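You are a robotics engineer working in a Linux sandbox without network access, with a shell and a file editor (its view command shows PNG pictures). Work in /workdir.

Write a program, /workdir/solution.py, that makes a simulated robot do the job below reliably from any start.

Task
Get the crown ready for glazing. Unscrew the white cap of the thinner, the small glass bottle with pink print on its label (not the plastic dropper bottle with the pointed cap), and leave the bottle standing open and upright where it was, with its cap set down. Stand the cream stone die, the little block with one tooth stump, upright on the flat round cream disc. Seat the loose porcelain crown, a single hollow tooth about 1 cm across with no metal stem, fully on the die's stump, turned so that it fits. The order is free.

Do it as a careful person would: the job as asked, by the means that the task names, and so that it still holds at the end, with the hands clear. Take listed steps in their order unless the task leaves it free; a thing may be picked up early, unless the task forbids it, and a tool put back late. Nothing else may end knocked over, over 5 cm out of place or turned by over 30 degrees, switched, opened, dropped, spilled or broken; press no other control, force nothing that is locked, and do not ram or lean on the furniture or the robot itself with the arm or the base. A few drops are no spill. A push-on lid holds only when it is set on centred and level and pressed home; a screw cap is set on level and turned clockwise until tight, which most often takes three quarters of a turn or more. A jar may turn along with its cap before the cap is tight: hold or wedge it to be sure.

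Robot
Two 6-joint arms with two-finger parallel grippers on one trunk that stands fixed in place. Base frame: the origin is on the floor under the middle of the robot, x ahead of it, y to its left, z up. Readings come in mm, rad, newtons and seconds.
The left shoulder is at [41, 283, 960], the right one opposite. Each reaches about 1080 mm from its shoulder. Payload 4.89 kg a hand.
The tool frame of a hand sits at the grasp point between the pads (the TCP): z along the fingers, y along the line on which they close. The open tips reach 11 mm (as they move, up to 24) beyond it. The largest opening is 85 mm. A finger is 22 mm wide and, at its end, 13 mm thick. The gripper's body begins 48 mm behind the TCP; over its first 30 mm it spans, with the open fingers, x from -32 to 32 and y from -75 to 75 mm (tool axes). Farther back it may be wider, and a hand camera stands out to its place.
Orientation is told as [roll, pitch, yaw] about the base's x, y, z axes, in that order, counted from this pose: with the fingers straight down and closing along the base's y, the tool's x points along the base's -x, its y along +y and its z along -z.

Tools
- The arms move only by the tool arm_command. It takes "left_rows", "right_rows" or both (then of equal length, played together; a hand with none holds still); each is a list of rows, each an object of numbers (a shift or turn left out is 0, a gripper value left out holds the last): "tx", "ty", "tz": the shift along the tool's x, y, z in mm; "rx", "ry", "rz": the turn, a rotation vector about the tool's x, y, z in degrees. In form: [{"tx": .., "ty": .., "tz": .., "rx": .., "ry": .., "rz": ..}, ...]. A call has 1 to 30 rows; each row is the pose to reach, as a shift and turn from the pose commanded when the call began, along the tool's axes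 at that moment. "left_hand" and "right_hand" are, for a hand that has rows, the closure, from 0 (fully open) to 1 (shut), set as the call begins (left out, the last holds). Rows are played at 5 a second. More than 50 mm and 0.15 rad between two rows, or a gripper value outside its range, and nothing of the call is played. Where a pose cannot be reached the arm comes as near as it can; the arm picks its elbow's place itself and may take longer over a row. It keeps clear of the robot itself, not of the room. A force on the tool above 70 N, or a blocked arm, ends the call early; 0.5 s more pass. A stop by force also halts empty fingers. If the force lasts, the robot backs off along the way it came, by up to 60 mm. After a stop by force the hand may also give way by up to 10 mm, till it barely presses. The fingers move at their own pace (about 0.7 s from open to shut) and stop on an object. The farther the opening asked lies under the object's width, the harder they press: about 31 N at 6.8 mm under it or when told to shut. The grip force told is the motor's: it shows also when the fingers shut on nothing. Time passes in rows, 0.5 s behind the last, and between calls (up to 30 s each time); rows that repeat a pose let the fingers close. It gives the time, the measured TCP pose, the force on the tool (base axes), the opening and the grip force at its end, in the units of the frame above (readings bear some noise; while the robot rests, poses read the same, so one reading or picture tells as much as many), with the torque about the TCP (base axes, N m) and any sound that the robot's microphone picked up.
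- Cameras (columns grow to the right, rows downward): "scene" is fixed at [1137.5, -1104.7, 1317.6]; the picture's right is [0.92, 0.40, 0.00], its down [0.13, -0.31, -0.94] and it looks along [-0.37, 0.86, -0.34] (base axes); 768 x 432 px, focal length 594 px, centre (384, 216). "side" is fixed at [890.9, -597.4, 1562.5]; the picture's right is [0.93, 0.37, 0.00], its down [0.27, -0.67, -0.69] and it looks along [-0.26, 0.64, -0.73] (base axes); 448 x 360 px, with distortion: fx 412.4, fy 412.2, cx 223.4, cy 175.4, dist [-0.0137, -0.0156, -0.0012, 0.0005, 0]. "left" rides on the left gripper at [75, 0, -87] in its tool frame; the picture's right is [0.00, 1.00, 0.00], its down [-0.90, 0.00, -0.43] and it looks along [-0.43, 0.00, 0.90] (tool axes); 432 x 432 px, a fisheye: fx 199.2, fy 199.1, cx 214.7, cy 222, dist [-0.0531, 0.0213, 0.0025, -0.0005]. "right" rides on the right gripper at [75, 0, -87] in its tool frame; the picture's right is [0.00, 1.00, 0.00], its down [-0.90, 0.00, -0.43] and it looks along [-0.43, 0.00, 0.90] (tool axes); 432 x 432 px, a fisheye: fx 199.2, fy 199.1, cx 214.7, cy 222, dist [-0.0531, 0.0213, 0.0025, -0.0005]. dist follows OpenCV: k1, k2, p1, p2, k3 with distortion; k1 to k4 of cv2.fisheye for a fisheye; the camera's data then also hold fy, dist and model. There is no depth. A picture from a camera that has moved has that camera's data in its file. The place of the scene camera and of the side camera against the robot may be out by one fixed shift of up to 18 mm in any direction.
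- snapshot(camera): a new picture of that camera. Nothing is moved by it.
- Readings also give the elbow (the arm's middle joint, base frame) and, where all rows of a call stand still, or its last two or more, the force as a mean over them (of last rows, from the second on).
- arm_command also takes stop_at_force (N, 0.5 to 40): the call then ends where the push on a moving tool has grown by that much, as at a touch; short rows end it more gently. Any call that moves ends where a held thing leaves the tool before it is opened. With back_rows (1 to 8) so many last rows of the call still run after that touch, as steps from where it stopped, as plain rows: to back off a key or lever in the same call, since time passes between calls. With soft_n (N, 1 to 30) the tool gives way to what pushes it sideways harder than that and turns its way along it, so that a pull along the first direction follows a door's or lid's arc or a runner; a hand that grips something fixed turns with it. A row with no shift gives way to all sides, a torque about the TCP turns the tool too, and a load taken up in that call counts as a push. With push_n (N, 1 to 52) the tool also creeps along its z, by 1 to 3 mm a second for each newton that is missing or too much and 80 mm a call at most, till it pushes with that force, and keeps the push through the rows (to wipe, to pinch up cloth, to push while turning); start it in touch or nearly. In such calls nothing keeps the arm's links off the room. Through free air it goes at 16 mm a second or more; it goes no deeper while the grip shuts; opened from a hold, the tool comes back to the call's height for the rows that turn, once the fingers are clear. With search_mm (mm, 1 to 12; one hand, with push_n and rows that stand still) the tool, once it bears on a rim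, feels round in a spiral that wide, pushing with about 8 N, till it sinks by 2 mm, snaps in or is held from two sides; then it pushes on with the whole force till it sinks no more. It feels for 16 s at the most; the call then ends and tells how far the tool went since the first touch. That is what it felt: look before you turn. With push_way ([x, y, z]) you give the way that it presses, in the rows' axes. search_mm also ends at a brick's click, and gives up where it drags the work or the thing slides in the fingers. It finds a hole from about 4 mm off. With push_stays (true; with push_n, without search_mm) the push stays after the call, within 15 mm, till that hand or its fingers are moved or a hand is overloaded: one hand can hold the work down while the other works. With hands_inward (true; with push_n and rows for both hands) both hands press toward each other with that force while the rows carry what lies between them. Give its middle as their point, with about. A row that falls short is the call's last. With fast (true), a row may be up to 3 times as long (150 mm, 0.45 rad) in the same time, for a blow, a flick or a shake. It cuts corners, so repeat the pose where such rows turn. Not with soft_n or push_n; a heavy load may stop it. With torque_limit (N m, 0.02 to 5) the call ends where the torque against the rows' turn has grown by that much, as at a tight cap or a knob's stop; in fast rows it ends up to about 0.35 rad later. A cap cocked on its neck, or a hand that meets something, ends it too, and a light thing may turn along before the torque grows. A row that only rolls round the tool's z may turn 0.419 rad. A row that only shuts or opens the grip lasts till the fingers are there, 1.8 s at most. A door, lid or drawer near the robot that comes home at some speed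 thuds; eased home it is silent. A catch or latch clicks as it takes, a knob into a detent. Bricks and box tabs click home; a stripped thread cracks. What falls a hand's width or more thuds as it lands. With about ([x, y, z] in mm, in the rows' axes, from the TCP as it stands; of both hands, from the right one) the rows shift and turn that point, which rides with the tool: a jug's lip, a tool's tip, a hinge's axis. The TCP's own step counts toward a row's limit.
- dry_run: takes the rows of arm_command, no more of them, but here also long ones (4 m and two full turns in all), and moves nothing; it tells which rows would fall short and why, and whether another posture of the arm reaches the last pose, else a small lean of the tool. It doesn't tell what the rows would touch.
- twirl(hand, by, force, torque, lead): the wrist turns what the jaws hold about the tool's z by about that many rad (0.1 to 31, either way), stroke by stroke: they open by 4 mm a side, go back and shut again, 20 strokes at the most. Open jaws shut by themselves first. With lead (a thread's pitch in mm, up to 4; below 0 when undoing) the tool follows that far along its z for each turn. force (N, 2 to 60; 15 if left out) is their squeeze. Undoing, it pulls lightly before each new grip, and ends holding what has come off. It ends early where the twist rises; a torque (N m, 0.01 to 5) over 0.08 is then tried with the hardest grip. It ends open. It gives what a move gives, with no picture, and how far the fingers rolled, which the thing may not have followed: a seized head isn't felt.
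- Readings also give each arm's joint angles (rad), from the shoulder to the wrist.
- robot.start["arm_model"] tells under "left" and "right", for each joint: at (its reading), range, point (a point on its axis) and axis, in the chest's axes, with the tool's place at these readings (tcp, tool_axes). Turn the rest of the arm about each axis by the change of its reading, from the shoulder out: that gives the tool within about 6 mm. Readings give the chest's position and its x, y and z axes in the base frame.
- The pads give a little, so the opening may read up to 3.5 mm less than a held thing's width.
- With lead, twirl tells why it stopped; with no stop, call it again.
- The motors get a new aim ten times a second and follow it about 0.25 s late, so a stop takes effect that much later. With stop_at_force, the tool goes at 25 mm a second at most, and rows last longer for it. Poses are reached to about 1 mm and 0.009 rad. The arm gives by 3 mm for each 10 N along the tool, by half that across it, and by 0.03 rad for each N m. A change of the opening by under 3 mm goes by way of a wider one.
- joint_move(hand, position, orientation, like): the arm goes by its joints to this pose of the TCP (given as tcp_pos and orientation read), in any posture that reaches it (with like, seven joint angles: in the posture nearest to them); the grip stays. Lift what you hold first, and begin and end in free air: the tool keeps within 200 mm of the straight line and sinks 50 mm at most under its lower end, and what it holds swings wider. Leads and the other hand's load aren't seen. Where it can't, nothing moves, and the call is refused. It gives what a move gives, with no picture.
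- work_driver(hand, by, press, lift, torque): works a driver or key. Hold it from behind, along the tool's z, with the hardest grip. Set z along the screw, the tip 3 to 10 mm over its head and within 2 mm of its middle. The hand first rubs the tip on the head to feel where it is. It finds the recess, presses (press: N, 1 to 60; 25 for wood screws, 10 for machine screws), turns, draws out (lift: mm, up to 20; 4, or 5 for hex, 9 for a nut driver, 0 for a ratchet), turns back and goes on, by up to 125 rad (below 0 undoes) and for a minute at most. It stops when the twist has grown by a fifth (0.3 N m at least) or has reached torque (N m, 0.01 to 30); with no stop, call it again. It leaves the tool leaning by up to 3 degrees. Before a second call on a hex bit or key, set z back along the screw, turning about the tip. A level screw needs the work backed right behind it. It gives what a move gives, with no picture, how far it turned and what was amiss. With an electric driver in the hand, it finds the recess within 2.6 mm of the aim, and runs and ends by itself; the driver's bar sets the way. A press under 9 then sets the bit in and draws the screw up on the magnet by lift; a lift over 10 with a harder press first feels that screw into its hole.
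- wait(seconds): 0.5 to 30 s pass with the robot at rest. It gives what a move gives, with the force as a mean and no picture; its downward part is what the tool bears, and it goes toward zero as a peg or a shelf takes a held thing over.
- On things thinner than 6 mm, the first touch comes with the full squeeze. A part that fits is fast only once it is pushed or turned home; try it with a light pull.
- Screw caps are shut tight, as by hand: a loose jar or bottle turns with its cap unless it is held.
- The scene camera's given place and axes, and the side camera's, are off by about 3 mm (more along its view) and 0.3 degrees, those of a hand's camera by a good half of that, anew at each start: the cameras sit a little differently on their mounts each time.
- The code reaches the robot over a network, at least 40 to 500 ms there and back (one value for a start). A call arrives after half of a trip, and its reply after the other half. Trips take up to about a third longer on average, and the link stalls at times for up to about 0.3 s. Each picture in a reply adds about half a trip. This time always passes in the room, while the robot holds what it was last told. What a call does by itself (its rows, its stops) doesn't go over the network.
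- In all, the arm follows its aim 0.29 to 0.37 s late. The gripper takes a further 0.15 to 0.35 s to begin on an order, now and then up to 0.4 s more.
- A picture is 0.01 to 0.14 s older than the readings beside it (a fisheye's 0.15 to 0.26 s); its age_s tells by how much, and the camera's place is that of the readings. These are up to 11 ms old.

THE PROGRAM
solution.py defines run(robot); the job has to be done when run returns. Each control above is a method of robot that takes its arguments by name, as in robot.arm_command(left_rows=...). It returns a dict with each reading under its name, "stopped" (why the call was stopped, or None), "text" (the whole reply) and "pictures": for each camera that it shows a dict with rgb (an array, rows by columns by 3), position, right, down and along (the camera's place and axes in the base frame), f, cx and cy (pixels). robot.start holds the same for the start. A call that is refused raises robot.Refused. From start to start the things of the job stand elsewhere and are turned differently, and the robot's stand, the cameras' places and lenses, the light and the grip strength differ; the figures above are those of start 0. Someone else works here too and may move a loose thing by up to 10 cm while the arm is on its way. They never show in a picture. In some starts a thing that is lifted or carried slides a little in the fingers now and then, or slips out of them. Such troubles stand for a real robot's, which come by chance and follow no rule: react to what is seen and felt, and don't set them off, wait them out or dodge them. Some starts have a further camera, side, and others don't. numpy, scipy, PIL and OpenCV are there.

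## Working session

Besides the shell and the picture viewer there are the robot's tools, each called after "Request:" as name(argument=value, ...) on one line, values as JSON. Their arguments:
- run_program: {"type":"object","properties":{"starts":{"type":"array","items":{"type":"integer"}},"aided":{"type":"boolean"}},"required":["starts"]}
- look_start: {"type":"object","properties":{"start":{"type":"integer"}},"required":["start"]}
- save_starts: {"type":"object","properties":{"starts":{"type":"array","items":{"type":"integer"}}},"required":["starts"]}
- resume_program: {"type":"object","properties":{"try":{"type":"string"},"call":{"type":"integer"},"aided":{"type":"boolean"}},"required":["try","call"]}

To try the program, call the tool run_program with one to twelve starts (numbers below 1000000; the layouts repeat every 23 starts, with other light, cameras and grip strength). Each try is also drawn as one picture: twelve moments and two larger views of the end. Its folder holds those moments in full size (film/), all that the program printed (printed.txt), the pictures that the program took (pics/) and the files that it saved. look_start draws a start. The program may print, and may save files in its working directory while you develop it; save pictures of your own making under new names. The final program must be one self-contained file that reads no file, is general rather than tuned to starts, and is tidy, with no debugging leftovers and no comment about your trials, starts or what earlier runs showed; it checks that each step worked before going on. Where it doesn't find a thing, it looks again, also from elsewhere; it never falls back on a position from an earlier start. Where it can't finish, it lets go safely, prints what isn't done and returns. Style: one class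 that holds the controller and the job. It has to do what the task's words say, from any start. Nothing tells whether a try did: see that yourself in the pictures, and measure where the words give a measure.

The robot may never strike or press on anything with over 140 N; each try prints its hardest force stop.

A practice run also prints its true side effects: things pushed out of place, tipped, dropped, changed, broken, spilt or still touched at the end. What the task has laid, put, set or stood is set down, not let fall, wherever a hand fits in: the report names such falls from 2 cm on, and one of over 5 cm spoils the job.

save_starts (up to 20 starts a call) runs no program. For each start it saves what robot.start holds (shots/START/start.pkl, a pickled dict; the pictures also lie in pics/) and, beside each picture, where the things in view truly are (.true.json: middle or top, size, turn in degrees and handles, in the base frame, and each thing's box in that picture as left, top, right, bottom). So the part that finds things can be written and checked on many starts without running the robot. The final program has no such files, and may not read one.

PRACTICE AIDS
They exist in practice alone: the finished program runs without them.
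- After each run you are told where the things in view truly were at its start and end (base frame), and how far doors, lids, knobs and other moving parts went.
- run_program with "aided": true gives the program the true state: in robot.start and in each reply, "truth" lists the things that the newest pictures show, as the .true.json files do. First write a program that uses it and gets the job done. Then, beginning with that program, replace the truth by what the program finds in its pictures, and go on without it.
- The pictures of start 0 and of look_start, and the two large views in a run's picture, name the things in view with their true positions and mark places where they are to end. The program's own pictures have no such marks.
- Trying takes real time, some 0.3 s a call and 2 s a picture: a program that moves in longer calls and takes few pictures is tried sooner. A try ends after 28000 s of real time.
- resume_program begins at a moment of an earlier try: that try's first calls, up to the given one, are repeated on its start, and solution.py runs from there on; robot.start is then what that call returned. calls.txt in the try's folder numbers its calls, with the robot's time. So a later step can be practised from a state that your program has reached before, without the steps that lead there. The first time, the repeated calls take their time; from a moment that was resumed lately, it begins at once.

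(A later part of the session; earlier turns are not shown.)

Request:
run_program(starts=[0,1,2,4,12,13,19,22], aided=true)

```text
start 0: the program ran to its end; ended at 691 s after 374 calls; force stops 0; side effects: none; picture: runs/016_start0/film.png
truly, at the start (base frame, mm): thinner bottle middle [813.0, -63.0, 792.0], turned -45.0 degrees; stone die middle [629.0, -91.0, 773.0], turned -129.0 degrees; flat firing disc middle [936.0, -176.0, 764.0], turned -27.0 degrees; lamp head middle [660.0, 151.0, 1257.0], turned to -0.0 degrees (shut 0.0, open 35.0); upper lamp arm middle [584.0, 369.0, 1281.0], turned to -0.0 degrees (shut 0.0, open 45.0); lamp button middle [676.0, 111.0, 1302.0], slid to -0.0 (shut 0.0, open 3.0); lower lamp arm middle [530.0, 513.0, 1046.0], turned to -0.0 degrees (shut 0.0, open 25.0); syringe cap middle [601.0, 268.0, 767.0], turned 137.0 degrees; glaze syringe middle [638.0, 233.0, 767.0], turned 137.0 degrees; ceramic-tipped tweezers leaf middle [652.0, 246.0, 767.0], turned to 4.5 degrees (shut 0.0, open 4.0); ceramic-tipped tweezers middle [658.0, 245.0, 761.0], turned -45.0 degrees; syringe plunger middle [695.0, 179.0, 767.0], slid to -0.0 (shut 0.0, open 45.0); shade guide middle [671.0, 332.0, 766.0], turned 6.0 degrees; thin glaze brush middle [757.0, 212.0, 762.0], turned -47.0 degrees; lamp swivel middle [553.0, 520.0, 813.0], turned to -0.0 degrees (shut 0.0, open 100.0); shade tab middle [748.0, 116.0, 762.0], turned 46.0 degrees
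truly, at the end (base frame, mm): thinner bottle middle [814.0, -63.0, 792.0], turned -45.0 degrees; stone die middle [935.0, -175.0, 781.0], turned -94.0 degrees; flat firing disc middle [936.0, -176.0, 764.0], turned -27.0 degrees; lid middle [760.0, -30.0, 767.0], turned 16.0 degrees; lower lamp arm middle [530.0, 513.0, 1046.0], turned to -0.0 degrees (shut 0.0, open 25.0); blue spatula middle [918.0, -50.0, 762.0], turned 132.0 degrees; shade tab middle [830.0, 38.0, 762.0], turned 33.0 degrees; porcelain crown middle [665.0, 71.0, 765.0], turned -45.0 degrees; shade tab middle [840.0, 55.0, 762.0], turned 55.0 degrees; shade tab middle [748.0, 116.0, 762.0], turned 46.0 degrees; paper tissue middle [945.0, 38.0, 768.0]; lamp swivel middle [553.0, 520.0, 813.0], turned to -0.0 degrees (shut 0.0, open 100.0); blue spatula middle [964.0, 38.0, 771.0], turned 71.0 degrees; locking tweezers leaf middle [1041.0, -167.0, 768.0], turned to 4.5 degrees (shut 0.0, open 4.0); paper tissue middle [974.0, 45.0, 769.0]; glass slab middle [969.0, 53.0, 763.0], turned -52.0 degrees
truly, parts that move: lamp head turns from 0 (shut) to 35 (open) degrees: -0 at the start, -0 to -0 on the way, -0 at the end; upper lamp arm turns from 0 (shut) to 45 (open) degrees: -0 at the start, -0 to -0 on the way, -0 at the end; lamp button slides from 0 (shut) to 3 (open) mm: -0 at the start, -0 to -0 on the way, -0 at the end; lower lamp arm turns from 0 (shut) to 25 (open) degrees: -0 at the start, -0 to -0 on the way, -0 at the end; ceramic-tipped tweezers leaf turns from 0 (shut) to 4 (open) degrees: 4.5 at the start, 4.5 to 4.5 on the way, 4.5 at the end; syringe plunger slides from 0 (shut) to 45 (open) mm: -0 at the start, -0 to -0 on the way, -0 at the end; lamp swivel turns from 0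 (shut) to 100 (open) degrees: -0 at the start, -0 to -0 on the way, -0 at the end; powder jar lid turns from 0 (shut) to 170 (open) degrees: 128 at the start, 128 to 128 on the way, 128 at the end
seat_crown: there is no free way for the right hand
seat_crown: there is no free way for the right hand
seat_crown: there is no free way for the right hand
seat_crown: there is no free way for the right hand
open_thinner: the bottle has been moved
open_thinner: the bottle has been moved
Not done: the crown is not seated on the die

start 1: the program ran to its end; ended at 539 s after 304 calls; force stops 0; side effects: none; picture: runs/016_start1/film.png
truly, at the start (base frame, mm): thinner bottle middle [884.0, -64.0, 792.0], turned -45.0 degrees; stone die middle [579.0, 86.0, 773.0], turned -41.0 degrees; flat firing disc middle [784.0, -159.0, 764.0], turned 37.0 degrees; lamp head middle [730.0, 151.0, 1257.0], turned to -0.0 degrees (shut 0.0, open 35.0); lower lamp arm middle [601.0, 513.0, 1046.0], turned to -0.0 degrees (shut 0.0, open 25.0); glaze syringe middle [709.0, 233.0, 767.0], turned 137.0 degrees; ceramic-tipped tweezers leaf middle [723.0, 246.0, 767.0], turned to 4.5 degrees (shut 0.0, open 4.0); ceramic-tipped tweezers middle [729.0, 245.0, 761.0], turned -45.0 degrees; syringe plunger middle [766.0, 179.0, 767.0], slid to -0.0 (shut 0.0, open 45.0); porcelain crown middle [735.0, 71.0, 765.0], turned -45.0 degrees; shade guide middle [742.0, 332.0, 766.0], turned 5.0 degrees; shade tab middle [819.0, 116.0, 762.0], turned 46.0 degrees
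truly, at the end (base frame, mm): thinner bottle middle [884.0, -64.0, 792.0], turned -44.0 degrees; stone die middle [784.0, -157.0, 781.0], turned -70.0 degrees; flat firing disc middle [784.0, -159.0, 764.0], turned 37.0 degrees; lid middle [854.0, -8.0, 767.0], turned -1.0 degrees; blue spatula middle [989.0, -51.0, 762.0], turned 132.0 degrees; shade tab middle [901.0, 38.0, 762.0], turned 33.0 degrees; porcelain crown middle [735.0, 71.0, 765.0], turned -45.0 degrees; shade tab middle [911.0, 55.0, 762.0], turned 55.0 degrees; shade tab middle [819.0, 116.0, 762.0], turned 46.0 degrees; lower lamp arm middle [601.0, 513.0, 1046.0], turned to -0.0 degrees (shut 0.0, open 25.0); paper tissue middle [1016.0, 38.0, 768.0]; blue spatula middle [1035.0, 37.0, 771.0], turned 71.0 degrees; locking tweezers leaf middle [1112.0, -167.0, 768.0], turned to 4.5 degrees (shut 0.0, open 4.0); paper tissue middle [1045.0, 44.0, 769.0]; glass slab middle [1039.0, 52.0, 763.0], turned -52.0 degrees; locking tweezers middle [1107.0, -168.0, 761.0], turned 134.0 degrees
truly, parts that move: lamp head turns from 0 (shut) to 35 (open) degrees: -0 at the start, -0 to -0 on the way, -0 at the end; lower lamp arm turns from 0 (shut) to 25 (open) degrees: -0 at the start, -0 to -0 on the way, -0 at the end; ceramic-tipped tweezers leaf turns from 0 (shut) to 4 (open) degrees: 4.5 at the start, 4.5 to 4.5 on the way, 4.5 at the end; syringe plunger slides from 0 (shut) to 45 (open) mm: -0 at the start, -0 to -0 on the way, -0 at the end; lamp swivel turns from 0 (shut) to 100 (open) degrees: -0 at the start, -0 to -0 on the way, -0 at the end; locking tweezers leaf turns from 0 (shut) to 4 (open) degrees: 4.5 at the start, 4.5 to 4.5 on the way, 4.5 at the end; tweezers slide lock slides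 from 0 (shut) to 80 (open) mm: 0 at the start, 0 to 0 on the way, 0 at the end; powder jar lid turns from 0 (shut) to 170 (open) degrees: 128 at the start, 128 to 128 on the way, 128 at the end
seat_crown: there is no free way for the right hand
seat_crown: there is no free way for the right hand
seat_crown: there is no free way for the right hand
seat_crown: there is no free way for the right hand
Not done: the crown is not seated on the die

start 2: the program ran to its end; ended at 957 s after 573 calls; force stops 0; side effects: none; picture: runs/016_start2/film.png
truly, at the start (base frame, mm): thinner bottle middle [884.0, 7.0, 792.0], turned -45.0 degrees; stone die middle [646.0, 228.0, 773.0], turned -177.0 degrees; flat firing disc middle [909.0, -129.0, 764.0], turned -66.0 degrees; lamp head middle [730.0, 221.0, 1257.0], turned to -0.0 degrees (shut 0.0, open 35.0); syringe cap middle [672.0, 338.0, 767.0], turned 137.0 degrees; lower lamp arm middle [601.0, 584.0, 1046.0], turned to -0.0 degrees (shut 0.0, open 25.0); glaze syringe middle [709.0, 303.0, 767.0], turned 137.0 degrees; lid middle [884.0, 7.0, 820.0], turned -45.0 degrees; ceramic-tipped tweezers leaf middle [723.0, 316.0, 767.0], turned to 4.5 degrees (shut 0.0, open 4.0); ceramic-tipped tweezers middle [729.0, 316.0, 761.0], turned -45.0 degrees; porcelain crown middle [735.0, 141.0, 765.0], turned -45.0 degrees; syringe plunger middle [766.0, 249.0, 767.0], slid to -0.0 (shut 0.0, open 45.0); shade guide middle [742.0, 402.0, 766.0], turned 5.0 degrees; shade tab middle [819.0, 187.0, 762.0], turned 46.0 degrees; thin glaze brush middle [827.0, 283.0, 762.0], turned -47.0 degrees
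truly, at the end (base frame, mm): thinner bottle middle [884.0, 7.0, 792.0], turned -44.0 degrees; stone die middle [908.0, -129.0, 781.0], turned 127.0 degrees; flat firing disc middle [909.0, -129.0, 764.0], turned -66.0 degrees; lid middle [829.0, -45.0, 767.0], turned -32.0 degrees; blue spatula middle [989.0, 20.0, 762.0], turned 132.0 degrees; shade tab middle [901.0, 109.0, 762.0], turned 33.0 degrees; shade tab middle [911.0, 126.0, 762.0], turned 55.0 degrees; porcelain crown middle [735.0, 141.0, 765.0], turned -45.0 degrees; shade tab middle [819.0, 187.0, 762.0], turned 46.0 degrees; paper tissue middle [1016.0, 109.0, 768.0]; blue spatula middle [1035.0, 108.0, 771.0], turned 71.0 degrees; paper tissue middle [1045.0, 115.0, 769.0]; glass slab middle [1039.0, 123.0, 763.0], turned -52.0 degrees; locking tweezers leaf middle [1112.0, -97.0, 768.0], turned to 4.5 degrees (shut 0.0, open 4.0); locking tweezers middle [1107.0, -97.0, 761.0], turned 134.0 degrees; syringe plunger middle [766.0, 249.0, 767.0], slid to -0.0 (shut 0.0, open 45.0)
truly, parts that move: lamp head turns from 0 (shut) to 35 (open) degrees: -0 at the start, -0.5 to -0 on the way, -0.5 at the end; lower lamp arm turns from 0 (shut) to 25 (open) degrees: -0 at the start, -0 to -0 on the way, 0 at the end; ceramic-tipped tweezers leaf turns from 0 (shut) to 4 (open) degrees: 4.5 at the start, 4.5 to 4.5 on the way, 4.5 at the end; syringe plunger slides from 0 (shut) to 45 (open) mm: -0 at the start, -0 to -0 on the way, -0 at the end; lamp swivel turns from 0 (shut) to 100 (open) degrees: -0 at the start, -0 to -0 on the way, 0 at the end; locking tweezers leaf turns from 0 (shut) to 4 (open) degrees: 4.5 at the start, 4.5 to 4.5 on the way, 4.5 at the end; tweezers slide lock slides from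 0 (shut) to 80 (open) mm: 0 at the start, 0 to 0 on the way, 0 at the end; powder jar lid turns from 0 (shut) to 170 (open) degrees: 128 at the start, 128 to 128 on the way, 128 at the end
seat_crown: there is no free way for the right hand
seat_crown: there is no free way for the right hand
seat_crown: there is no free way for the right hand
seat_crown: there is no free way for the right hand
stand_die: there is no free way for the right hand
open_thinner: the cap did not meet the bench
Not done: the crown is not seated on the die

start 4: the program ran to its end; ended at 451 s after 230 calls; force stops 0; side effects: none; picture: runs/016_start4/film.png
truly, at the start (base frame, mm): thinner bottle middle [813.0, 7.0, 792.0], turned -45.0 degrees; stone die middle [777.0, 46.0, 773.0], turned -148.0 degrees; flat firing disc middle [859.0, -234.0, 764.0], turned 112.0 degrees; lamp head middle [660.0, 222.0, 1257.0], turned to -0.0 degrees (shut 0.0, open 35.0); glaze syringe middle [638.0, 304.0, 767.0], turned 137.0 degrees; syringe cap middle [601.0, 339.0, 767.0], turned 137.0 degrees; porcelain crown middle [665.0, 142.0, 765.0], turned -45.0 degrees; ceramic-tipped tweezers leaf middle [652.0, 317.0, 767.0], turned to 4.5 degrees (shut 0.0, open 4.0); syringe plunger middle [695.0, 250.0, 767.0], slid to -0.0 (shut 0.0, open 45.0); ceramic-tipped tweezers middle [658.0, 316.0, 761.0], turned -45.0 degrees; lower lamp arm middle [530.0, 584.0, 1046.0], turned to -0.0 degrees (shut 0.0, open 25.0); shade tab middle [748.0, 187.0, 762.0], turned 46.0 degrees; shade guide middle [671.0, 403.0, 766.0], turned 6.0 degrees; thin glaze brush middle [756.0, 283.0, 762.0], turned -47.0 degrees; lid middle [813.0, 7.0, 820.0], turned -45.0 degrees; mixing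 paper middle [802.0, 333.0, 780.0]
truly, at the end (base frame, mm): thinner bottle middle [813.0, 7.0, 792.0], turned -45.0 degrees; stone die middle [861.0, -235.0, 781.0], turned -151.0 degrees; flat firing disc middle [859.0, -234.0, 764.0], turned 112.0 degrees; lid middle [813.0, 7.0, 820.0], turned -45.0 degrees; syringe cap middle [601.0, 339.0, 767.0], turned 137.0 degrees; porcelain crown middle [870.0, -234.0, 791.0], turned -152.0 degrees; glaze syringe middle [638.0, 304.0, 767.0], turned 137.0 degrees; ceramic-tipped tweezers leaf middle [652.0, 317.0, 767.0], turned to 4.5 degrees (shut 0.0, open 4.0); ceramic-tipped tweezers middle [658.0, 316.0, 761.0], turned -45.0 degrees; blue spatula middle [918.0, 21.0, 762.0], turned 132.0 degrees; shade tab middle [830.0, 109.0, 762.0], turned 33.0 degrees; shade tab middle [840.0, 126.0, 762.0], turned 55.0 degrees; syringe plunger middle [695.0, 250.0, 767.0], slid to -0.0 (shut 0.0, open 45.0); shade guide middle [671.0, 403.0, 766.0], turned 6.0 degrees; shade tab middle [748.0, 187.0, 762.0], turned 46.0 degrees; paper tissue middle [945.0, 109.0, 768.0]
truly, parts that move: lamp head turns from 0 (shut) to 35 (open) degrees: -0 at the start, -0 to -0 on the way, -0 at the end; ceramic-tipped tweezers leaf turns from 0 (shut) to 4 (open) degrees: 4.5 at the start, 4.5 to 4.5 on the way, 4.5 at the end; syringe plunger slides from 0 (shut) to 45 (open) mm: -0 at the start, -0 to -0 on the way, -0 at the end; lower lamp arm turns from 0 (shut) to 25 (open) degrees: -0 at the start, -0 to -0 on the way, -0 at the end; lamp swivel turns from 0 (shut) to 100 (open) degrees: -0 at the start, -0 to -0 on the way, -0 at the end; powder jar lid turns from 0 (shut) to 170 (open) degrees: 128 at the start, 128 to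 128 on the way, 128 at the end; locking tweezers leaf turns from 0 (shut) to 4 (open) degrees: 4.5 at the start, 4.5 to 4.5 on the way, 4.5 at the end; tweezers slide lock slides from 0 (shut) to 80 (open) mm: 0 at the start, 0 to 0 on the way, 0 at the end
open_thinner: the left arm was stopped on its way (None)
let_go: the left arm was stopped on its way (None)
open_thinner: the left arm was stopped on its way (None)
let_go: the left arm was stopped on its way (None)
open_thinner: the left arm was stopped on its way (None)
let_go: the left arm was stopped on its way (None)
open_thinner: the left arm was stopped on its way (None)
let_go: the left arm was stopped on its way (None)
Not done: the thinner is not open

start 12: the program ran to its end; ended at 366 s after 195 calls; force stops 0; side effects: none; picture: runs/016_start12/film.png
truly, at the start (base frame, mm): thinner bottle middle [813.0, -64.0, 792.0], turned -45.0 degrees; stone die middle [610.0, 189.0, 773.0], turned -49.0 degrees; flat firing disc middle [747.0, -104.0, 764.0], turned 27.0 degrees; lower lamp arm middle [530.0, 513.0, 1046.0], turned to -0.0 degrees (shut 0.0, open 25.0); syringe cap middle [601.0, 268.0, 767.0], turned 137.0 degrees; shade tab middle [599.0, 346.0, 767.0], turned 5.0 degrees; glaze syringe middle [638.0, 233.0, 767.0], turned 137.0 degrees; shade tab middle [608.0, 348.0, 767.0], turned 5.0 degrees; ceramic-tipped tweezers leaf middle [652.0, 246.0, 767.0], turned to 4.5 degrees (shut 0.0, open 4.0); shade tab middle [617.0, 350.0, 767.0], turned 5.0 degrees; ceramic-tipped tweezers middle [658.0, 245.0, 761.0], turned -45.0 degrees; shade tab middle [627.0, 349.0, 767.0], turned 5.0 degrees; lamp head middle [660.0, 151.0, 1257.0], turned to -0.0 degrees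 (shut 0.0, open 35.0); shade tab middle [645.0, 353.0, 767.0], turned 5.0 degrees; shade guide middle [671.0, 332.0, 766.0], turned 5.0 degrees; shade tab middle [655.0, 352.0, 767.0], turned 5.0 degrees
truly, at the end (base frame, mm): thinner bottle middle [814.0, -64.0, 792.0], turned -45.0 degrees; stone die middle [746.0, -102.0, 781.0], turned -70.0 degrees; flat firing disc middle [748.0, -104.0, 764.0], turned 27.0 degrees; porcelain crown middle [747.0, -93.0, 791.0], turned -72.0 degrees; lid middle [783.0, -9.0, 767.0], turned 14.0 degrees; lower lamp arm middle [530.0, 513.0, 1046.0], turned to 0.0 degrees (shut 0.0, open 25.0); blue spatula middle [918.0, -51.0, 762.0], turned 132.0 degrees; shade tab middle [830.0, 38.0, 762.0], turned 33.0 degrees; shade tab middle [840.0, 55.0, 762.0], turned 55.0 degrees; shade tab middle [749.0, 116.0, 762.0], turned 46.0 degrees; paper tissue middle [945.0, 38.0, 768.0]; lamp swivel middle [553.0, 519.0, 813.0], turned to 0.0 degrees (shut 0.0, open 100.0); blue spatula middle [964.0, 37.0, 771.0], turned 71.0 degrees; locking tweezers leaf middle [1041.0, -167.0, 768.0], turned to 4.5 degrees (shut 0.0, open 4.0); paper tissue middle [974.0, 44.0, 769.0]; locking tweezers middle [1037.0, -168.0, 761.0], turned 134.0 degrees
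truly, parts that move: lower lamp arm turns from 0 (shut) to 25 (open) degrees: -0 at the start, -0 to -0 on the way, 0 at the end; ceramic-tipped tweezers leaf turns from 0 (shut) to 4 (open) degrees: 4.5 at the start, 4.5 to 4.5 on the way, 4.5 at the end; lamp head turns from 0 (shut) to 35 (open) degrees: -0 at the start, -0 to -0 on the way, -0 at the end; lamp swivel turns from 0 (shut) to 100 (open) degrees: -0 at the start, -0 to -0 on the way, 0 at the end; powder jar lid turns from 0 (shut) to 170 (open) degrees: 128 at the start, 128 to 128 on the way, 128 at the end; locking tweezers leaf turns from 0 (shut) to 4 (open) degrees: 4.5 at the start, 4.5 to 4.5 on the way, 4.5 at the end; tweezers slide lock slides from 0 (shut) to 80 (open) mm: 0 at the start, 0 to 0 on the way, 0 at the end; syringe plunger slides from 0 (shut) to 45 (open) mm: -0 at the start, -0 to -0 on the way, -0 at the end

start 13: the program ran to its end; ended at 382 s after 204 calls; force stops 0; side effects: none; picture: runs/016_start13/film.png
truly, at the start (base frame, mm): thinner bottle middle [813.0, -63.0, 792.0], turned -45.0 degrees; stone die middle [795.0, -125.0, 773.0], turned -77.0 degrees; flat firing disc middle [948.0, -339.0, 764.0], turned 58.0 degrees; lamp head middle [660.0, 151.0, 1257.0], turned to -0.0 degrees (shut 0.0, open 35.0); syringe cap middle [601.0, 268.0, 767.0], turned 137.0 degrees; glaze syringe middle [638.0, 233.0, 767.0], turned 137.0 degrees; lower lamp arm middle [530.0, 513.0, 1046.0], turned to -0.0 degrees (shut 0.0, open 25.0); ceramic-tipped tweezers leaf middle [652.0, 246.0, 767.0], turned to 4.5 degrees (shut 0.0, open 4.0); ceramic-tipped tweezers middle [658.0, 245.0, 761.0], turned -45.0 degrees; syringe plunger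 middle [695.0, 179.0, 767.0], slid to -0.0 (shut 0.0, open 45.0); porcelain crown middle [665.0, 71.0, 765.0], turned -45.0 degrees; shade guide middle [671.0, 332.0, 766.0], turned 6.0 degrees; shade tab middle [748.0, 116.0, 762.0], turned 46.0 degrees; thin glaze brush middle [757.0, 212.0, 762.0], turned -47.0 degrees; mixing paper middle [802.0, 262.0, 780.0]; lamp swivel middle [553.0, 520.0, 813.0], turned to -0.0 degrees (shut 0.0, open 100.0)
truly, at the end (base frame, mm): thinner bottle middle [814.0, -63.0, 792.0], turned -45.0 degrees; stone die middle [948.0, -337.0, 781.0], turned -94.0 degrees; flat firing disc middle [948.0, -339.0, 764.0], turned 58.0 degrees; lid middle [759.0, -33.0, 767.0], turned 16.0 degrees; lower lamp arm middle [530.0, 513.0, 1046.0], turned to 0.0 degrees (shut 0.0, open 25.0); blue spatula middle [918.0, -50.0, 762.0], turned 132.0 degrees; shade tab middle [830.0, 38.0, 762.0], turned 33.0 degrees; shade tab middle [840.0, 55.0, 762.0], turned 55.0 degrees; porcelain crown middle [952.0, -329.0, 791.0], turned -94.0 degrees; shade tab middle [748.0, 116.0, 762.0], turned 46.0 degrees; lamp swivel middle [553.0, 520.0, 813.0], turned to 1.4 degrees (shut 0.0, open 100.0); paper tissue middle [945.0, 38.0, 768.0]; blue spatula middle [964.0, 38.0, 771.0], turned 71.0 degrees; locking tweezers leaf middle [1041.0, -167.0, 768.0], turned to 4.5 degrees (shut 0.0, open 4.0); paper tissue middle [974.0, 45.0, 769.0]; locking tweezers middle [1037.0, -168.0, 761.0], turned 134.0 degrees
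truly, parts that move: lamp head turns from 0 (shut) to 35 (open) degrees: -0 at the start, -0 to -0 on the way, -0 at the end; lower lamp arm turns from 0 (shut) to 25 (open) degrees: -0 at the start, -0 to -0 on the way, 0 at the end; ceramic-tipped tweezers leaf turns from 0 (shut) to 4 (open) degrees: 4.5 at the start, 4.5 to 4.5 on the way, 4.5 at the end; syringe plunger slides from 0 (shut) to 45 (open) mm: -0 at the start, -0 to -0 on the way, -0 at the end; lamp swivel turns from 0 (shut) to 100 (open) degrees: -0 at the start, -0 to 1.4 on the way, 1.4 at the end; powder jar lid turns from 0 (shut) to 170 (open) degrees: 128 at the start, 128 to 128 on the way, 128 at the end; tweezers slide lock slides from 0 (shut) to 80 (open) mm: 0 at the start, 0 to 0 on the way, 0 at the end; locking tweezers leaf turns from 0 (shut) to 4 (open) degrees: 4.5 at the start, 4.5 to 4.5 on the way, 4.5 at the end

start 19: the program ran to its end; ended at 416 s after 189 calls; force stops 0; side effects: none; picture: runs/016_start19/film.png
truly, at the start (base frame, mm): thinner bottle middle [849.0, -28.0, 792.0], turned -45.0 degrees; stone die middle [666.0, -56.0, 773.0], turned 68.0 degrees; flat firing disc middle [775.0, -55.0, 764.0], turned 42.0 degrees; syringe cap middle [636.0, 303.0, 767.0], turned 137.0 degrees; glaze syringe middle [673.0, 268.0, 767.0], turned 137.0 degrees; ceramic-tipped tweezers leaf middle [688.0, 281.0, 767.0], turned to 4.5 degrees (shut 0.0, open 4.0); ceramic-tipped tweezers middle [694.0, 280.0, 761.0], turned -45.0 degrees; lower lamp arm middle [565.0, 548.0, 1046.0], turned to -0.0 degrees (shut 0.0, open 25.0); lamp head middle [695.0, 186.0, 1257.0], turned to -0.0 degrees (shut 0.0, open 35.0); shade guide middle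 [706.0, 367.0, 766.0], turned 5.0 degrees; syringe plunger middle [730.0, 214.0, 767.0], slid to -0.0 (shut 0.0, open 45.0); porcelain crown middle [700.0, 106.0, 765.0], turned -45.0 degrees; thin glaze brush middle [792.0, 247.0, 762.0], turned -47.0 degrees; shade tab middle [784.0, 152.0, 762.0], turned 46.0 degrees; lamp swivel middle [589.0, 555.0, 813.0], turned to -0.0 degrees (shut 0.0, open 100.0); mixing paper middle [837.0, 297.0, 780.0]
truly, at the end (base frame, mm): thinner bottle middle [848.0, -29.0, 792.0], turned -44.0 degrees; stone die middle [775.0, -58.0, 781.0], turned 86.0 degrees; flat firing disc middle [775.0, -55.0, 764.0], turned 42.0 degrees; porcelain crown middle [771.0, -66.0, 791.0], turned 85.0 degrees; lid middle [817.0, 28.0, 767.0], turned -17.0 degrees; blue spatula middle [954.0, -15.0, 762.0], turned 132.0 degrees; shade tab middle [866.0, 73.0, 762.0], turned 33.0 degrees; shade tab middle [876.0, 90.0, 762.0], turned 55.0 degrees; lower lamp arm middle [565.0, 548.0, 1046.0], turned to -0.0 degrees (shut 0.0, open 25.0); shade tab middle [784.0, 152.0, 762.0], turned 46.0 degrees; paper tissue middle [981.0, 73.0, 768.0]; blue spatula middle [999.0, 73.0, 771.0], turned 71.0 degrees; locking tweezers leaf middle [1076.0, -132.0, 768.0], turned to 4.5 degrees (shut 0.0, open 4.0); paper tissue middle [1009.0, 79.0, 769.0]; locking tweezers middle [1072.0, -133.0, 761.0], turned 134.0 degrees; glass slab middle [1004.0, 88.0, 763.0], turned -52.0 degrees
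truly, parts that move: ceramic-tipped tweezers leaf turns from 0 (shut) to 4 (open) degrees: 4.5 at the start, 4.5 to 4.5 on the way, 4.5 at the end; lower lamp arm turns from 0 (shut) to 25 (open) degrees: -0 at the start, -0 to -0 on the way, -0 at the end; lamp head turns from 0 (shut) to 35 (open) degrees: -0 at the start, -0 to -0 on the way, -0 at the end; syringe plunger slides from 0 (shut) to 45 (open) mm: -0 at the start, -0 to -0 on the way, -0 at the end; lamp swivel turns from 0 (shut) to 100 (open) degrees: -0 at the start, -0 to -0 on the way, -0 at the end; locking tweezers leaf turns from 0 (shut) to 4 (open) degrees: 4.5 at the start, 4.5 to 4.5 on the way, 4.5 at the end; powder jar lid turns from 0 (shut) to 170 (open) degrees: 128 at the start, 128 to 128 on the way, 128 at the end; tweezers slide lock slides from 0 (shut) to 80 (open) mm: 0 at the start, 0 to 0 on the way, 0 at the end

start 22: the program ran to its end; ended at 592 s after 295 calls; force stops 0; side effects: none; picture: runs/016_start22/film.png
truly, at the start (base frame, mm): thinner bottle middle [849.0, 42.0, 792.0], turned -45.0 degrees; stone die middle [584.0, 282.0, 773.0], turned 141.0 degrees; flat firing disc middle [875.0, -182.0, 764.0], turned -60.0 degrees; lamp head middle [695.0, 257.0, 1257.0], turned to -0.0 degrees (shut 0.0, open 35.0); syringe cap middle [636.0, 374.0, 767.0], turned 137.0 degrees; glaze syringe middle [673.0, 339.0, 767.0], turned 137.0 degrees; ceramic-tipped tweezers leaf middle [688.0, 352.0, 767.0], turned to 4.5 degrees (shut 0.0, open 4.0); ceramic-tipped tweezers middle [694.0, 351.0, 761.0], turned -45.0 degrees; porcelain crown middle [700.0, 177.0, 765.0], turned -45.0 degrees; syringe plunger middle [730.0, 285.0,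 767.0], slid to -0.0 (shut 0.0, open 45.0); shade tab middle [634.0, 452.0, 767.0], turned 5.0 degrees; lower lamp arm middle [565.0, 619.0, 1046.0], turned to -0.0 degrees (shut 0.0, open 25.0); shade tab middle [643.0, 454.0, 767.0], turned 5.0 degrees; shade guide middle [706.0, 438.0, 766.0], turned 5.0 degrees; shade tab middle [784.0, 222.0, 762.0], turned 46.0 degrees; thin glaze brush middle [792.0, 318.0, 762.0], turned -47.0 degrees
truly, at the end (base frame, mm): thinner bottle middle [849.0, 43.0, 792.0], turned -44.0 degrees; stone die middle [875.0, -180.0, 781.0], turned 106.0 degrees; flat firing disc middle [875.0, -182.0, 764.0], turned -60.0 degrees; lid middle [816.0, 97.0, 767.0], turned -20.0 degrees; blue spatula middle [954.0, 56.0, 762.0], turned 132.0 degrees; shade tab middle [866.0, 144.0, 762.0], turned 33.0 degrees; porcelain crown middle [700.0, 177.0, 765.0], turned -45.0 degrees; shade tab middle [876.0, 161.0, 762.0], turned 55.0 degrees; shade tab middle [784.0, 222.0, 762.0], turned 46.0 degrees; paper tissue middle [981.0, 144.0, 768.0]; blue spatula middle [999.0, 144.0, 771.0], turned 71.0 degrees; lower lamp arm middle [565.0, 619.0, 1046.0], turned to -0.0 degrees (shut 0.0, open 25.0); locking tweezers leaf middle [1076.0, -61.0, 768.0], turned to 4.5 degrees (shut 0.0, open 4.0); paper tissue middle [1009.0, 150.0, 769.0]; locking tweezers middle [1072.0, -62.0, 761.0], turned 134.0 degrees; glass slab middle [1004.0, 158.0, 763.0], turned -52.0 degrees
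truly, parts that move: lamp head turns from 0 (shut) to 35 (open) degrees: -0 at the start, -0 to -0 on the way, -0 at the end; ceramic-tipped tweezers leaf turns from 0 (shut) to 4 (open) degrees: 4.5 at the start, 4.5 to 4.5 on the way, 4.5 at the end; syringe plunger slides from 0 (shut) to 45 (open) mm: -0 at the start, -0 to -0 on the way, -0 at the end; lower lamp arm turns from 0 (shut) to 25 (open) degrees: -0 at the start, -0 to -0 on the way, -0 at the end; lamp swivel turns from 0 (shut) to 100 (open) degrees: -0 at the start, -0 to -0 on the way, -0 at the end; locking tweezers leaf turns from 0 (shut) to 4 (open) degrees: 4.5 at the start, 4.5 to 4.5 on the way, 4.5 at the end; tweezers slide lock slides from 0 (shut) to 80 (open) mm: 0 at the start, 0 to 0 on the way, 0 at the end; powder jar lid turns from 0 (shut) to 170 (open) degrees: 128 at the start, 128 to 128 on the way, 128 at the end
seat_crown: there is no free way for the right hand
seat_crown: there is no free way for the right hand
seat_crown: there is no free way for the right hand
seat_crown: there is no free way for the right hand
Not done: the crown is not seated on the die
```

```bash
cd /workdir; for n in 0; do echo "#### $n"; cut -c1-150 runs/016_start$n/dev.txt | grep -v "grip right 1[78]" | awk 'NR<=32 || /moved|bottle|!/' | head -75; done; echo; for n in 1 2 4 12 13 19 22; do echo "## $n"; grep -E "moved|!|width|survey" runs/016_start$n/dev.txt | cut -c1-190 | grep -v "held die\|held crown\|held cap" | head -8; done
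```

```text
#### 0
0 == prepare
53 feel touch_bench True off goal [ 0.5 -1.5 44.9] F [-0.2, -0.3, 0.9]
55 survey {'crown': [-47.0, -187.0, 45.0], 'die': [-3.0, -1.0, 0.0], 'disc': [4.0, 3.0], 'bottle': [2.0, 5.0]} top 759.9
55 == seat_crown
70   m die #8 [-135.   26.] [ 0.7  2.1 -0.3] 0.56 0.12
79   m die #9 [-15.  26.] [-3.7 -0.6 -0.4] 0.58 0.08
88   m die #10 [105.  26.] [ 0.5 -3.2 -0.5] 0.6 0.04
94   m die #11 [180.  26.] [ 1.2  0.1 -0.8] 0.57 0.08
94 inspect die [-1.  -0.5 -0.5] mount [ 0.6  1.5  2.1 -0.5  0.1  0.4]
102   m crown #12 [105.  32.] [ -45.4 -176.4  -20.7] 0.54 0.02
112   m crown #13 [-15.  32.] [ -46.  -173.8    6.5] 0.46 0.01
122   m crown #14 [-135.   32.] [ -35.3 -175.1   -1.9] 0.49 0.03
132   m crown #15 [-75.  32.] [ -34.4 -179.7  -72.3] 0.49 0.02
132 inspect crown None mount [ 0.6  1.5  2.1 -0.5  0.1  0.4]
132 == let go
142 == seat_crown
147   m die #16 [-135.   26.] [ 0.3  2.  -0.6] 0.56 0.11
156   m die #17 [-15.  26.] [-3.9 -0.5 -0.4] 0.58 0.11
165   m die #18 [105.  26.] [-1.1 -3.1 -0.7] 0.59 0.06
165 inspect die [-1.6 -0.5 -0.6] mount [ 0.5  1.   2.7 -0.1 -0.   0.2]
172   m crown #19 [105.  32.] [ -39.7 -178.    -6.2] 0.55 0.03
182   m crown #20 [-15.  32.] [ -46.2 -174.     8.1] 0.48 0.03
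191   m crown #21 [-135.   32.] [ -35.  -174.4  -10.6] 0.51 0.01
201   m crown #22 [-75.  32.] [ -33.4 -178.4   13.6] 0.44 0.0
201 inspect crown None mount [ 0.5  1.   2.7 -0.1 -0.   0.2]
201 == let go
212 == seat_crown
217   m die #23 [-135.   26.] [ 0.5  2.2 -0.2] 0.59 0.14
227   m die #24 [-15.  26.] [-3.7 -0.4 -0.5] 0.59 0.1
236   m die #25 [105.  26.] [ 0.4 -2.8 -0.4] 0.62 0.08
236 inspect die [-0.9 -0.3 -0.4] mount [ 0.5  1.2  2.6 -0.1  0.2  0.1]
242   m crown #26 [105.  32.] [ -39.9 -177.7   -4.6] 0.54 0.03
383   moved stone die [629.0, -90.0, 773.0] -> [629.0, -90.0, 792.0] -130.0 0 held die tips [627.5 -93.   25.5]
390   moved stone die [629.0, -90.0, 792.0] -> [879.0, -125.0, 788.0] -39.0 0 held die tips [ 882.1 -126.4   20.8]
397   moved stone die [879.0, -125.0, 787.0] -> [935.0, -175.0, 793.0] -94.0 0 held die tips [ 936.  -178.9   26.6]
401   moved stone die [935.0, -175.0, 793.0] -> [935.0, -175.0, 781.0] -94.0 0 held die tips [ 935.9 -178.4   13.9]
414   m bottle #40 [105.  20.] [ 1.4 -1.7] 0.52 0.52
423   m bottle #41 [-15.  20.] [-1.2 -1. ] 0.69 0.69
431   m bottle #42 [-135.   20.] [-0.7  0.7] 0.64 0.64
436   m bottle #43 [-75.  20.] [-1.3 -0.1] 0.73 0.73
436 inspect bottle [-0.4 -0.4] mount [ 0.6 -0.9  4.8  0.8  0.8 -0.2]
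450   m bottle #44 [45.  8.] [8.6 6.6] 0.83 0.83
450 glance bottle [4.5 3.7]
471   m bottle #45 [105.  20.] [ 1.  -2.2] 0.48 0.48
479   m bottle #46 [-15.  20.] [-0.8 -0.9] 0.67 0.67
487   m bottle #47 [-135.   20.] [-0.6  1. ] 0.64 0.64
493   m bottle #48 [-75.  20.] [-1.3 -0.1] 0.82 0.82
493 inspect bottle [-0.4 -0.3] mount [ 0.6 -1.2  5.1  0.9  1.4 -0.5]
506   m bottle #49 [45.  8.] [8.3 7. ] 0.84 0.84
506 glance bottle [3.5 3.7]
527   m bottle #50 [105.  20.] [ 0.9 -2.8] 0.48 0.48
535   m bottle #51 [-15.  20.] [-0.7 -1. ] 0.67 0.67
544   m bottle #52 [-135.   20.] [-0.3  0.9] 0.63 0.63
550   m bottle #53 [-75.  20.] [-1.2 -0.2] 0.74 0.74
550 inspect bottle [-0.2 -0.3] mount [ 0.6 -1.3  5.2  1.   2.  -0.9]
563   m bottle #54 [45.  8.] [5.7 4.2] 0.85 0.85
563 glance bottle [0.7 0.9]
570 feel hold_bottle False off goal [ 0.2 -0.6 -0.8] F [-0.2, -0.4, 0.7]
661   moved lid [813.0, -63.0, 824.0] -> [813.0, -63.0, 828.0] 15.0 1 held None tips [813.3 -63.1  62.4]
664   moved lid [813.0, -63.0, 828.0] -> [813.0, -62.0, 848.0] 15.0 1 held None tips [812.7 -62.2  82.1]
677   moved lid [813.0, -62.0, 847.0] -> [760.0, -30.0, 784.0] 15.0 1 held cap tips [759.7 -29.9  18.6]
680   moved lid [760.0, -30.0, 784.0] -> [760.0, -30.0, 768.0] 15.0 1 held cap tips [760.2 -29.7   2.7]
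691   m open bottle #55 [45.  8.] [ 2.4 -0. ] 0.71 0.71
691 glance open bottle [-2.5 -3.2]

## 1
46 survey {'crown': [2.0, 1.0, 45.0], 'die': [-1.0, -1.0, 0.0], 'disc': [-2.0, 1.0], 'bottle': [0.0, 0.0]} top 759.9
442   moved thinner bottle [884.0, -64.0, 792.0] -> [884.0, -63.0, 795.0] -45.0 0 held None tips [884.1 -63.2  58.4]
442   moved lid [884.0, -63.0, 822.0] -> [884.0, -63.0, 825.0] 89.0 0 held None tips [884.1 -63.2  58.4]
443   moved thinner bottle [884.0, -63.0, 795.0] -> [884.0, -63.0, 792.0] -45.0 0 held None tips [884.1 -63.3  56.3]
443   moved lid [884.0, -63.0, 825.0] -> [884.0, -63.0, 822.0] 89.0 0 held None tips [884.1 -63.3  56.3]
477   moved lid [883.0, -63.0, 823.0] -> [884.0, -63.0, 826.0] -136.0 0 held None tips [883.4 -62.5  58.9]
478   moved lid [884.0, -63.0, 826.0] -> [884.0, -64.0, 823.0] -136.0 0 held None tips [883.9 -62.7  56.8]
489   moved lid [883.0, -63.0, 823.0] -> [884.0, -64.0, 826.0] -91.0 1 held None tips [883.3 -62.7  59.1]
## 2
46 survey {'crown': [-0.0, 5.0, 45.0], 'die': [1.0, 4.0, 1.0], 'disc': [1.0, -2.0], 'bottle': [1.0, 2.0]} top 759.9
66   moved stone die [646.0, 228.0, 773.0] -> [638.0, 292.0, 773.0] -171.0 0 held None tips [750.7 232.2  35.6]
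122 survey {'crown': [2.0, 5.0, 45.0], 'die': [4.0, 4.0, 1.0], 'disc': [1.0, 0.0], 'bottle': [2.0, 4.0]} top 759.9
445 survey {'crown': [0.0, 4.0, 45.0], 'die': [0.0, 2.0, 2.0], 'disc': [1.0, 1.0], 'bottle': [-0.0, 0.0]} top 759.9
533 survey {'crown': [2.0, 4.0, 45.0], 'die': [1.0, 2.0, 3.0], 'disc': [0.0, 0.0], 'bottle': [-0.0, 3.0]} top 759.9
923   moved lid [884.0, 8.0, 824.0] -> [884.0, 7.0, 828.0] -32.0 1 held None tips [884.1   7.8  64.4]
926   moved lid [884.0, 7.0, 828.0] -> [884.0, 8.0, 849.0] -32.0 0 held None tips [883.6   8.4  85. ]
## 4
53 survey {'crown': [-1.0, 1.0, 45.0], 'die': [0.0, 2.0, 1.0], 'disc': [-0.0, -1.0], 'bottle': [0.0, 1.0]} top 759.9
## 12
47 survey {'crown': [-1.0, 1.0, 45.0], 'die': [-1.0, 1.0, 1.0], 'disc': [-2.0, -0.0], 'bottle': [-0.0, 2.0]} top 759.8
301   moved lid [813.0, -64.0, 822.0] -> [814.0, -64.0, 825.0] 165.0 1 held None tips [813.2 -63.6  59.2]
339   moved lid [813.0, -64.0, 824.0] -> [814.0, -64.0, 828.0] 15.0 1 held None tips [813.3 -63.4  62.5]
342   moved lid [814.0, -64.0, 828.0] -> [814.0, -63.0, 849.0] 15.0 1 held None tips [813.1 -63.1  83.3]
## 13
48 survey {'crown': [-1.0, 1.0, 45.0], 'die': [-2.0, -1.0, -1.0], 'disc': [1.0, 1.0], 'bottle': [0.0, 1.0]} top 759.9
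288   moved lid [814.0, -63.0, 820.0] -> [813.0, -64.0, 823.0] 25.0 1 held None tips [813.6 -63.6  58.3]
314   moved lid [814.0, -63.0, 822.0] -> [813.0, -63.0, 825.0] 166.0 1 held None tips [814.  -63.6  59.4]
354   moved lid [813.0, -63.0, 824.0] -> [814.0, -63.0, 829.0] 16.0 1 held None tips [813.6 -63.1  62.9]
356   moved lid [814.0, -63.0, 829.0] -> [813.0, -63.0, 849.0] 16.0 1 held None tips [813.  -63.1  83.5]
## 19
61 survey {'crown': [1.0, 1.0, 45.0], 'die': [1.0, 4.0, 1.0], 'disc': [0.0, 3.0], 'bottle': [-1.0, -0.0]} top 759.9
309   moved lid [848.0, -28.0, 820.0] -> [848.0, -28.0, 824.0] 20.0 0 held None tips [848.1 -27.9  57.7]
382   moved lid [848.0, -28.0, 824.0] -> [848.0, -28.0, 828.0] -16.0 0 held None tips [847.7 -27.3  62. ]
385   moved lid [848.0, -28.0, 828.0] -> [848.0, -28.0, 848.0] -16.0 0 held None tips [847.3 -27.5  82.1]
## 22
52 survey {'crown': [-0.0, -1.0, 45.0], 'die': [-1.0, -1.0, 0.0], 'disc': [-1.0, 1.0], 'bottle': [-2.0, -1.0]} top 759.9
560   moved lid [849.0, 43.0, 824.0] -> [848.0, 43.0, 828.0] -20.0 1 held None tips [848.5  43.   62.7]
563   moved lid [848.0, 43.0, 828.0] -> [848.0, 43.0, 849.0] -20.0 1 held None tips [847.8  43.1  82.9]
```

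```bash
cd /workdir && for n in 1 22; do echo "#### $n"; cut -c1-130 runs/016_start$n/dev.txt | head -16; done; echo "#### 2"; cut -c1-130 runs/016_start2/dev.txt | grep -v "grip right 1[78]\|moved lid" | awk 'NR<=24'; tail -12 runs/016_start2/dev.txt | cut -c1-150; echo "#### 4";  tail -22 runs/016_start4/dev.txt | cut -c1-130 | head -10
```

```text
#### 1
0 == prepare
45 feel touch_bench True off goal [ 0.2  0.9 54.9] F [-0.2, 0.7, 1.2]
46 survey {'crown': [2.0, 1.0, 45.0], 'die': [-1.0, -1.0, 0.0], 'disc': [-2.0, 1.0], 'bottle': [0.0, 0.0]} top 759.9
46 == seat_crown
57   m die #8 [-105.   26.] [ 1.3  1.6 -0.2] 0.63 0.28
66   m die #9 [15. 26.] [-2.5 -0.6 -0.1] 0.88 0.33
74   m die #10 [135.  26.] [ 1.6 -3.2 -0.2] 0.57 0.22
74 inspect die [ 0.1 -0.7 -0.1] mount [-0.6  1.3  2.3 -0.6 -0.1 -0.2]
81   m crown #11 [180.  32.] [ 2.4 -1.2  2.1] 0.37 0.03
90   m crown #12 [60. 32.] [-2.  -2.1  0.8] 0.9 0.13
99   m crown #13 [-60.  32.] [-0.8  2.4  2.4] 0.83 0.19
106   m crown #14 [-135.   32.] [2.3 0.8 1.7] 0.79 0.13
106 inspect crown [-0.1 -0.3  1.6] mount [-0.8  1.3  2.2 -1.1  0.5  0.3]
106 == let go
115 == seat_crown
118   m die #15 [-105.   26.] [ 1.6  1.6 -0.2] 0.65 0.29
#### 22
0 == prepare
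51 feel touch_bench True off goal [ 0.5  1.  54.9] F [0.8, 0.6, 0.0]
52 survey {'crown': [-0.0, -1.0, 45.0], 'die': [-1.0, -1.0, 0.0], 'disc': [-1.0, 1.0], 'bottle': [-2.0, -1.0]} top 759.9
52 == seat_crown
66   m die #8 [-30.  26.] [ 0.1 -0.9 -0.2] 0.8 0.26
77   m die #9 [90. 26.] [-0.7  1.2 -0.3] 0.68 0.24
86   m die #10 [195.  26.] [-2.2 -0.4 -0. ] 0.71 0.32
86 inspect die [-0.9 -0.1 -0.2] mount [ 0.1 -0.7 -1.1  0.3  0.   0. ]
94   m crown #11 [135.  32.] [-0.6  0.6  1.2] 0.78 0.16
105   m crown #12 [15. 32.] [ 1.9 -0.3  1.4] 0.82 0.18
114   m crown #13 [-105.   10.] [-0.2 -1.4  3.5] 0.77 0.07
114 inspect crown [ 0.3 -0.5  2. ] mount [ 0.1 -0.5 -1.6 -0.8  0.8 -0.2]
114 == let go
125 == seat_crown
131   m die #14 [-30.  26.] [ 0.1 -1.   0. ] 0.86 0.32
143   m die #15 [90. 26.] [-0.8  1.1 -0.2] 0.71 0.28
#### 2
0 == prepare
44 feel touch_bench True off goal [ 0.4 -0.8 49.9] F [0.2, 0.4, 1.3]
46 survey {'crown': [-0.0, 5.0, 45.0], 'die': [1.0, 4.0, 1.0], 'disc': [1.0, -2.0], 'bottle': [1.0, 2.0]} top 759.9
46 == seat_crown
59   m die #8 [-120.   26.] [0.4 0.7 0.5] 0.49 0.12
66   moved stone die [646.0, 228.0, 773.0] -> [638.0, 292.0, 773.0] -171.0 0 held None tips [750.7 232.2  35.6]
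67   m die #9 [ 0. 26.] [ -2.1 -73.4 -89.4] 0.27 0.03
80   m die #10 [120.  26.] [ -4.3 -47.6  58.5] 0.15 0.0
80 inspect die None mount [0. 0. 0. 0. 0. 0.]
122 survey {'crown': [2.0, 5.0, 45.0], 'die': [4.0, 4.0, 1.0], 'disc': [1.0, 0.0], 'bottle': [2.0, 4.0]} top 759.9
137   m die #20 [-120.   10.] [ 0.5  0.4 -0.3] 0.52 0.14
142   m die #21 [-105.   10.] [ 0.2  1.  -0.4] 0.49 0.11
156   m die #22 [75. 32.] [-2.4 -2.4  0.7] 0.75 0.09
163   m die #23 [-15.  32.] [-1.6  1.  -0.7] 0.67 0.12
171   m die #24 [105.  32.] [-1.6 -3.7  1.6] 0.67 0.07
171 inspect die [-0.3 -1.3  0.6] mount [-1.8  1.2  0.8 -0.5 -0.6 -0.3]
179   m crown #25 [135.  32.] [ 0.1 -2.2  1.9] 0.75 0.09
189   m crown #26 [15. 32.] [-2.4  1.3  2.3] 0.83 0.2
197   m crown #27 [-105.   10.] [1.8 1.4 0.4] 0.8 0.07
197 inspect crown [-0.2  0.3  1.5] mount [-1.6  0.8  1.9 -0.3 -1.4  0.6]
197 == let go
206 == seat_crown
210   m die #28 [-120.   10.] [ 0.5  0.7 -0.3] 0.51 0.16
221   m die #29 [ 0. 28.] [-2.5  1.5 -0. ] 0.66 0.12
923   moved lid [884.0, 8.0, 824.0] -> [884.0, 7.0, 828.0] -32.0 1 held None tips [884.1   7.8  64.4]
926   moved lid [884.0, 7.0, 828.0] -> [884.0, 8.0, 849.0] -32.0 0 held None tips [883.6   8.4  85. ]
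926 feel unscrew False off goal [0.  1.2 1.7] F [0.0, -0.4, -0.7]
940   moved lid [884.0, 8.0, 849.0] -> [830.0, -44.0, 786.0] -32.0 0 held cap tips [830.  -43.6  21.8]
943   moved lid [830.0, -44.0, 786.0] -> [831.0, -44.0, 768.0] -32.0 0 held cap tips [830.5 -43.3   3.7]
943 feel set_down False off goal [0.  1.5 2.3] F [-0.2, 0.0, 1.7]
943 == let go
945 grip right 18.3 [830.5 -50.8 786.4  89.8  18.2]
946   moved lid [831.0, -44.0, 768.0] -> [829.0, -44.0, 802.0] -32.0 0 held cap tips [829.4 -43.3  38.1]
949   moved lid [829.0, -44.0, 802.0] -> [828.0, -43.0, 782.0] -32.0 0 held cap tips [828.3 -42.9  18.3]
952   moved lid [828.0, -43.0, 782.0] -> [829.0, -45.0, 768.0] -32.0 0 held cap tips [829.1 -44.3   3.6]
952 feel set_down True off goal [-0.  -0.8  2.2] F [0.7, -0.2, 0.4]
#### 4
254 == let go
272 == open_thinner
279   m bottle #21 [105.  20.] [ 0.3 -1.8] 0.49 0.49
289   m bottle #22 [-15.  20.] [0.6 1. ] 0.81 0.81
297   m bottle #23 [-135.   20.] [ 0.8 -1. ] 0.7 0.7
306   m bottle #24 [-75.  20.] [1.2 0.1] 0.95 0.95
306 inspect bottle [ 0.1 -0.1] mount [-1.1 -0.4  1.   0.1 -0.4 -0.1]
314 == let go
331 == open_thinner
338   m bottle #25 [105.  20.] [ 0.1 -1.8] 0.46 0.46
```

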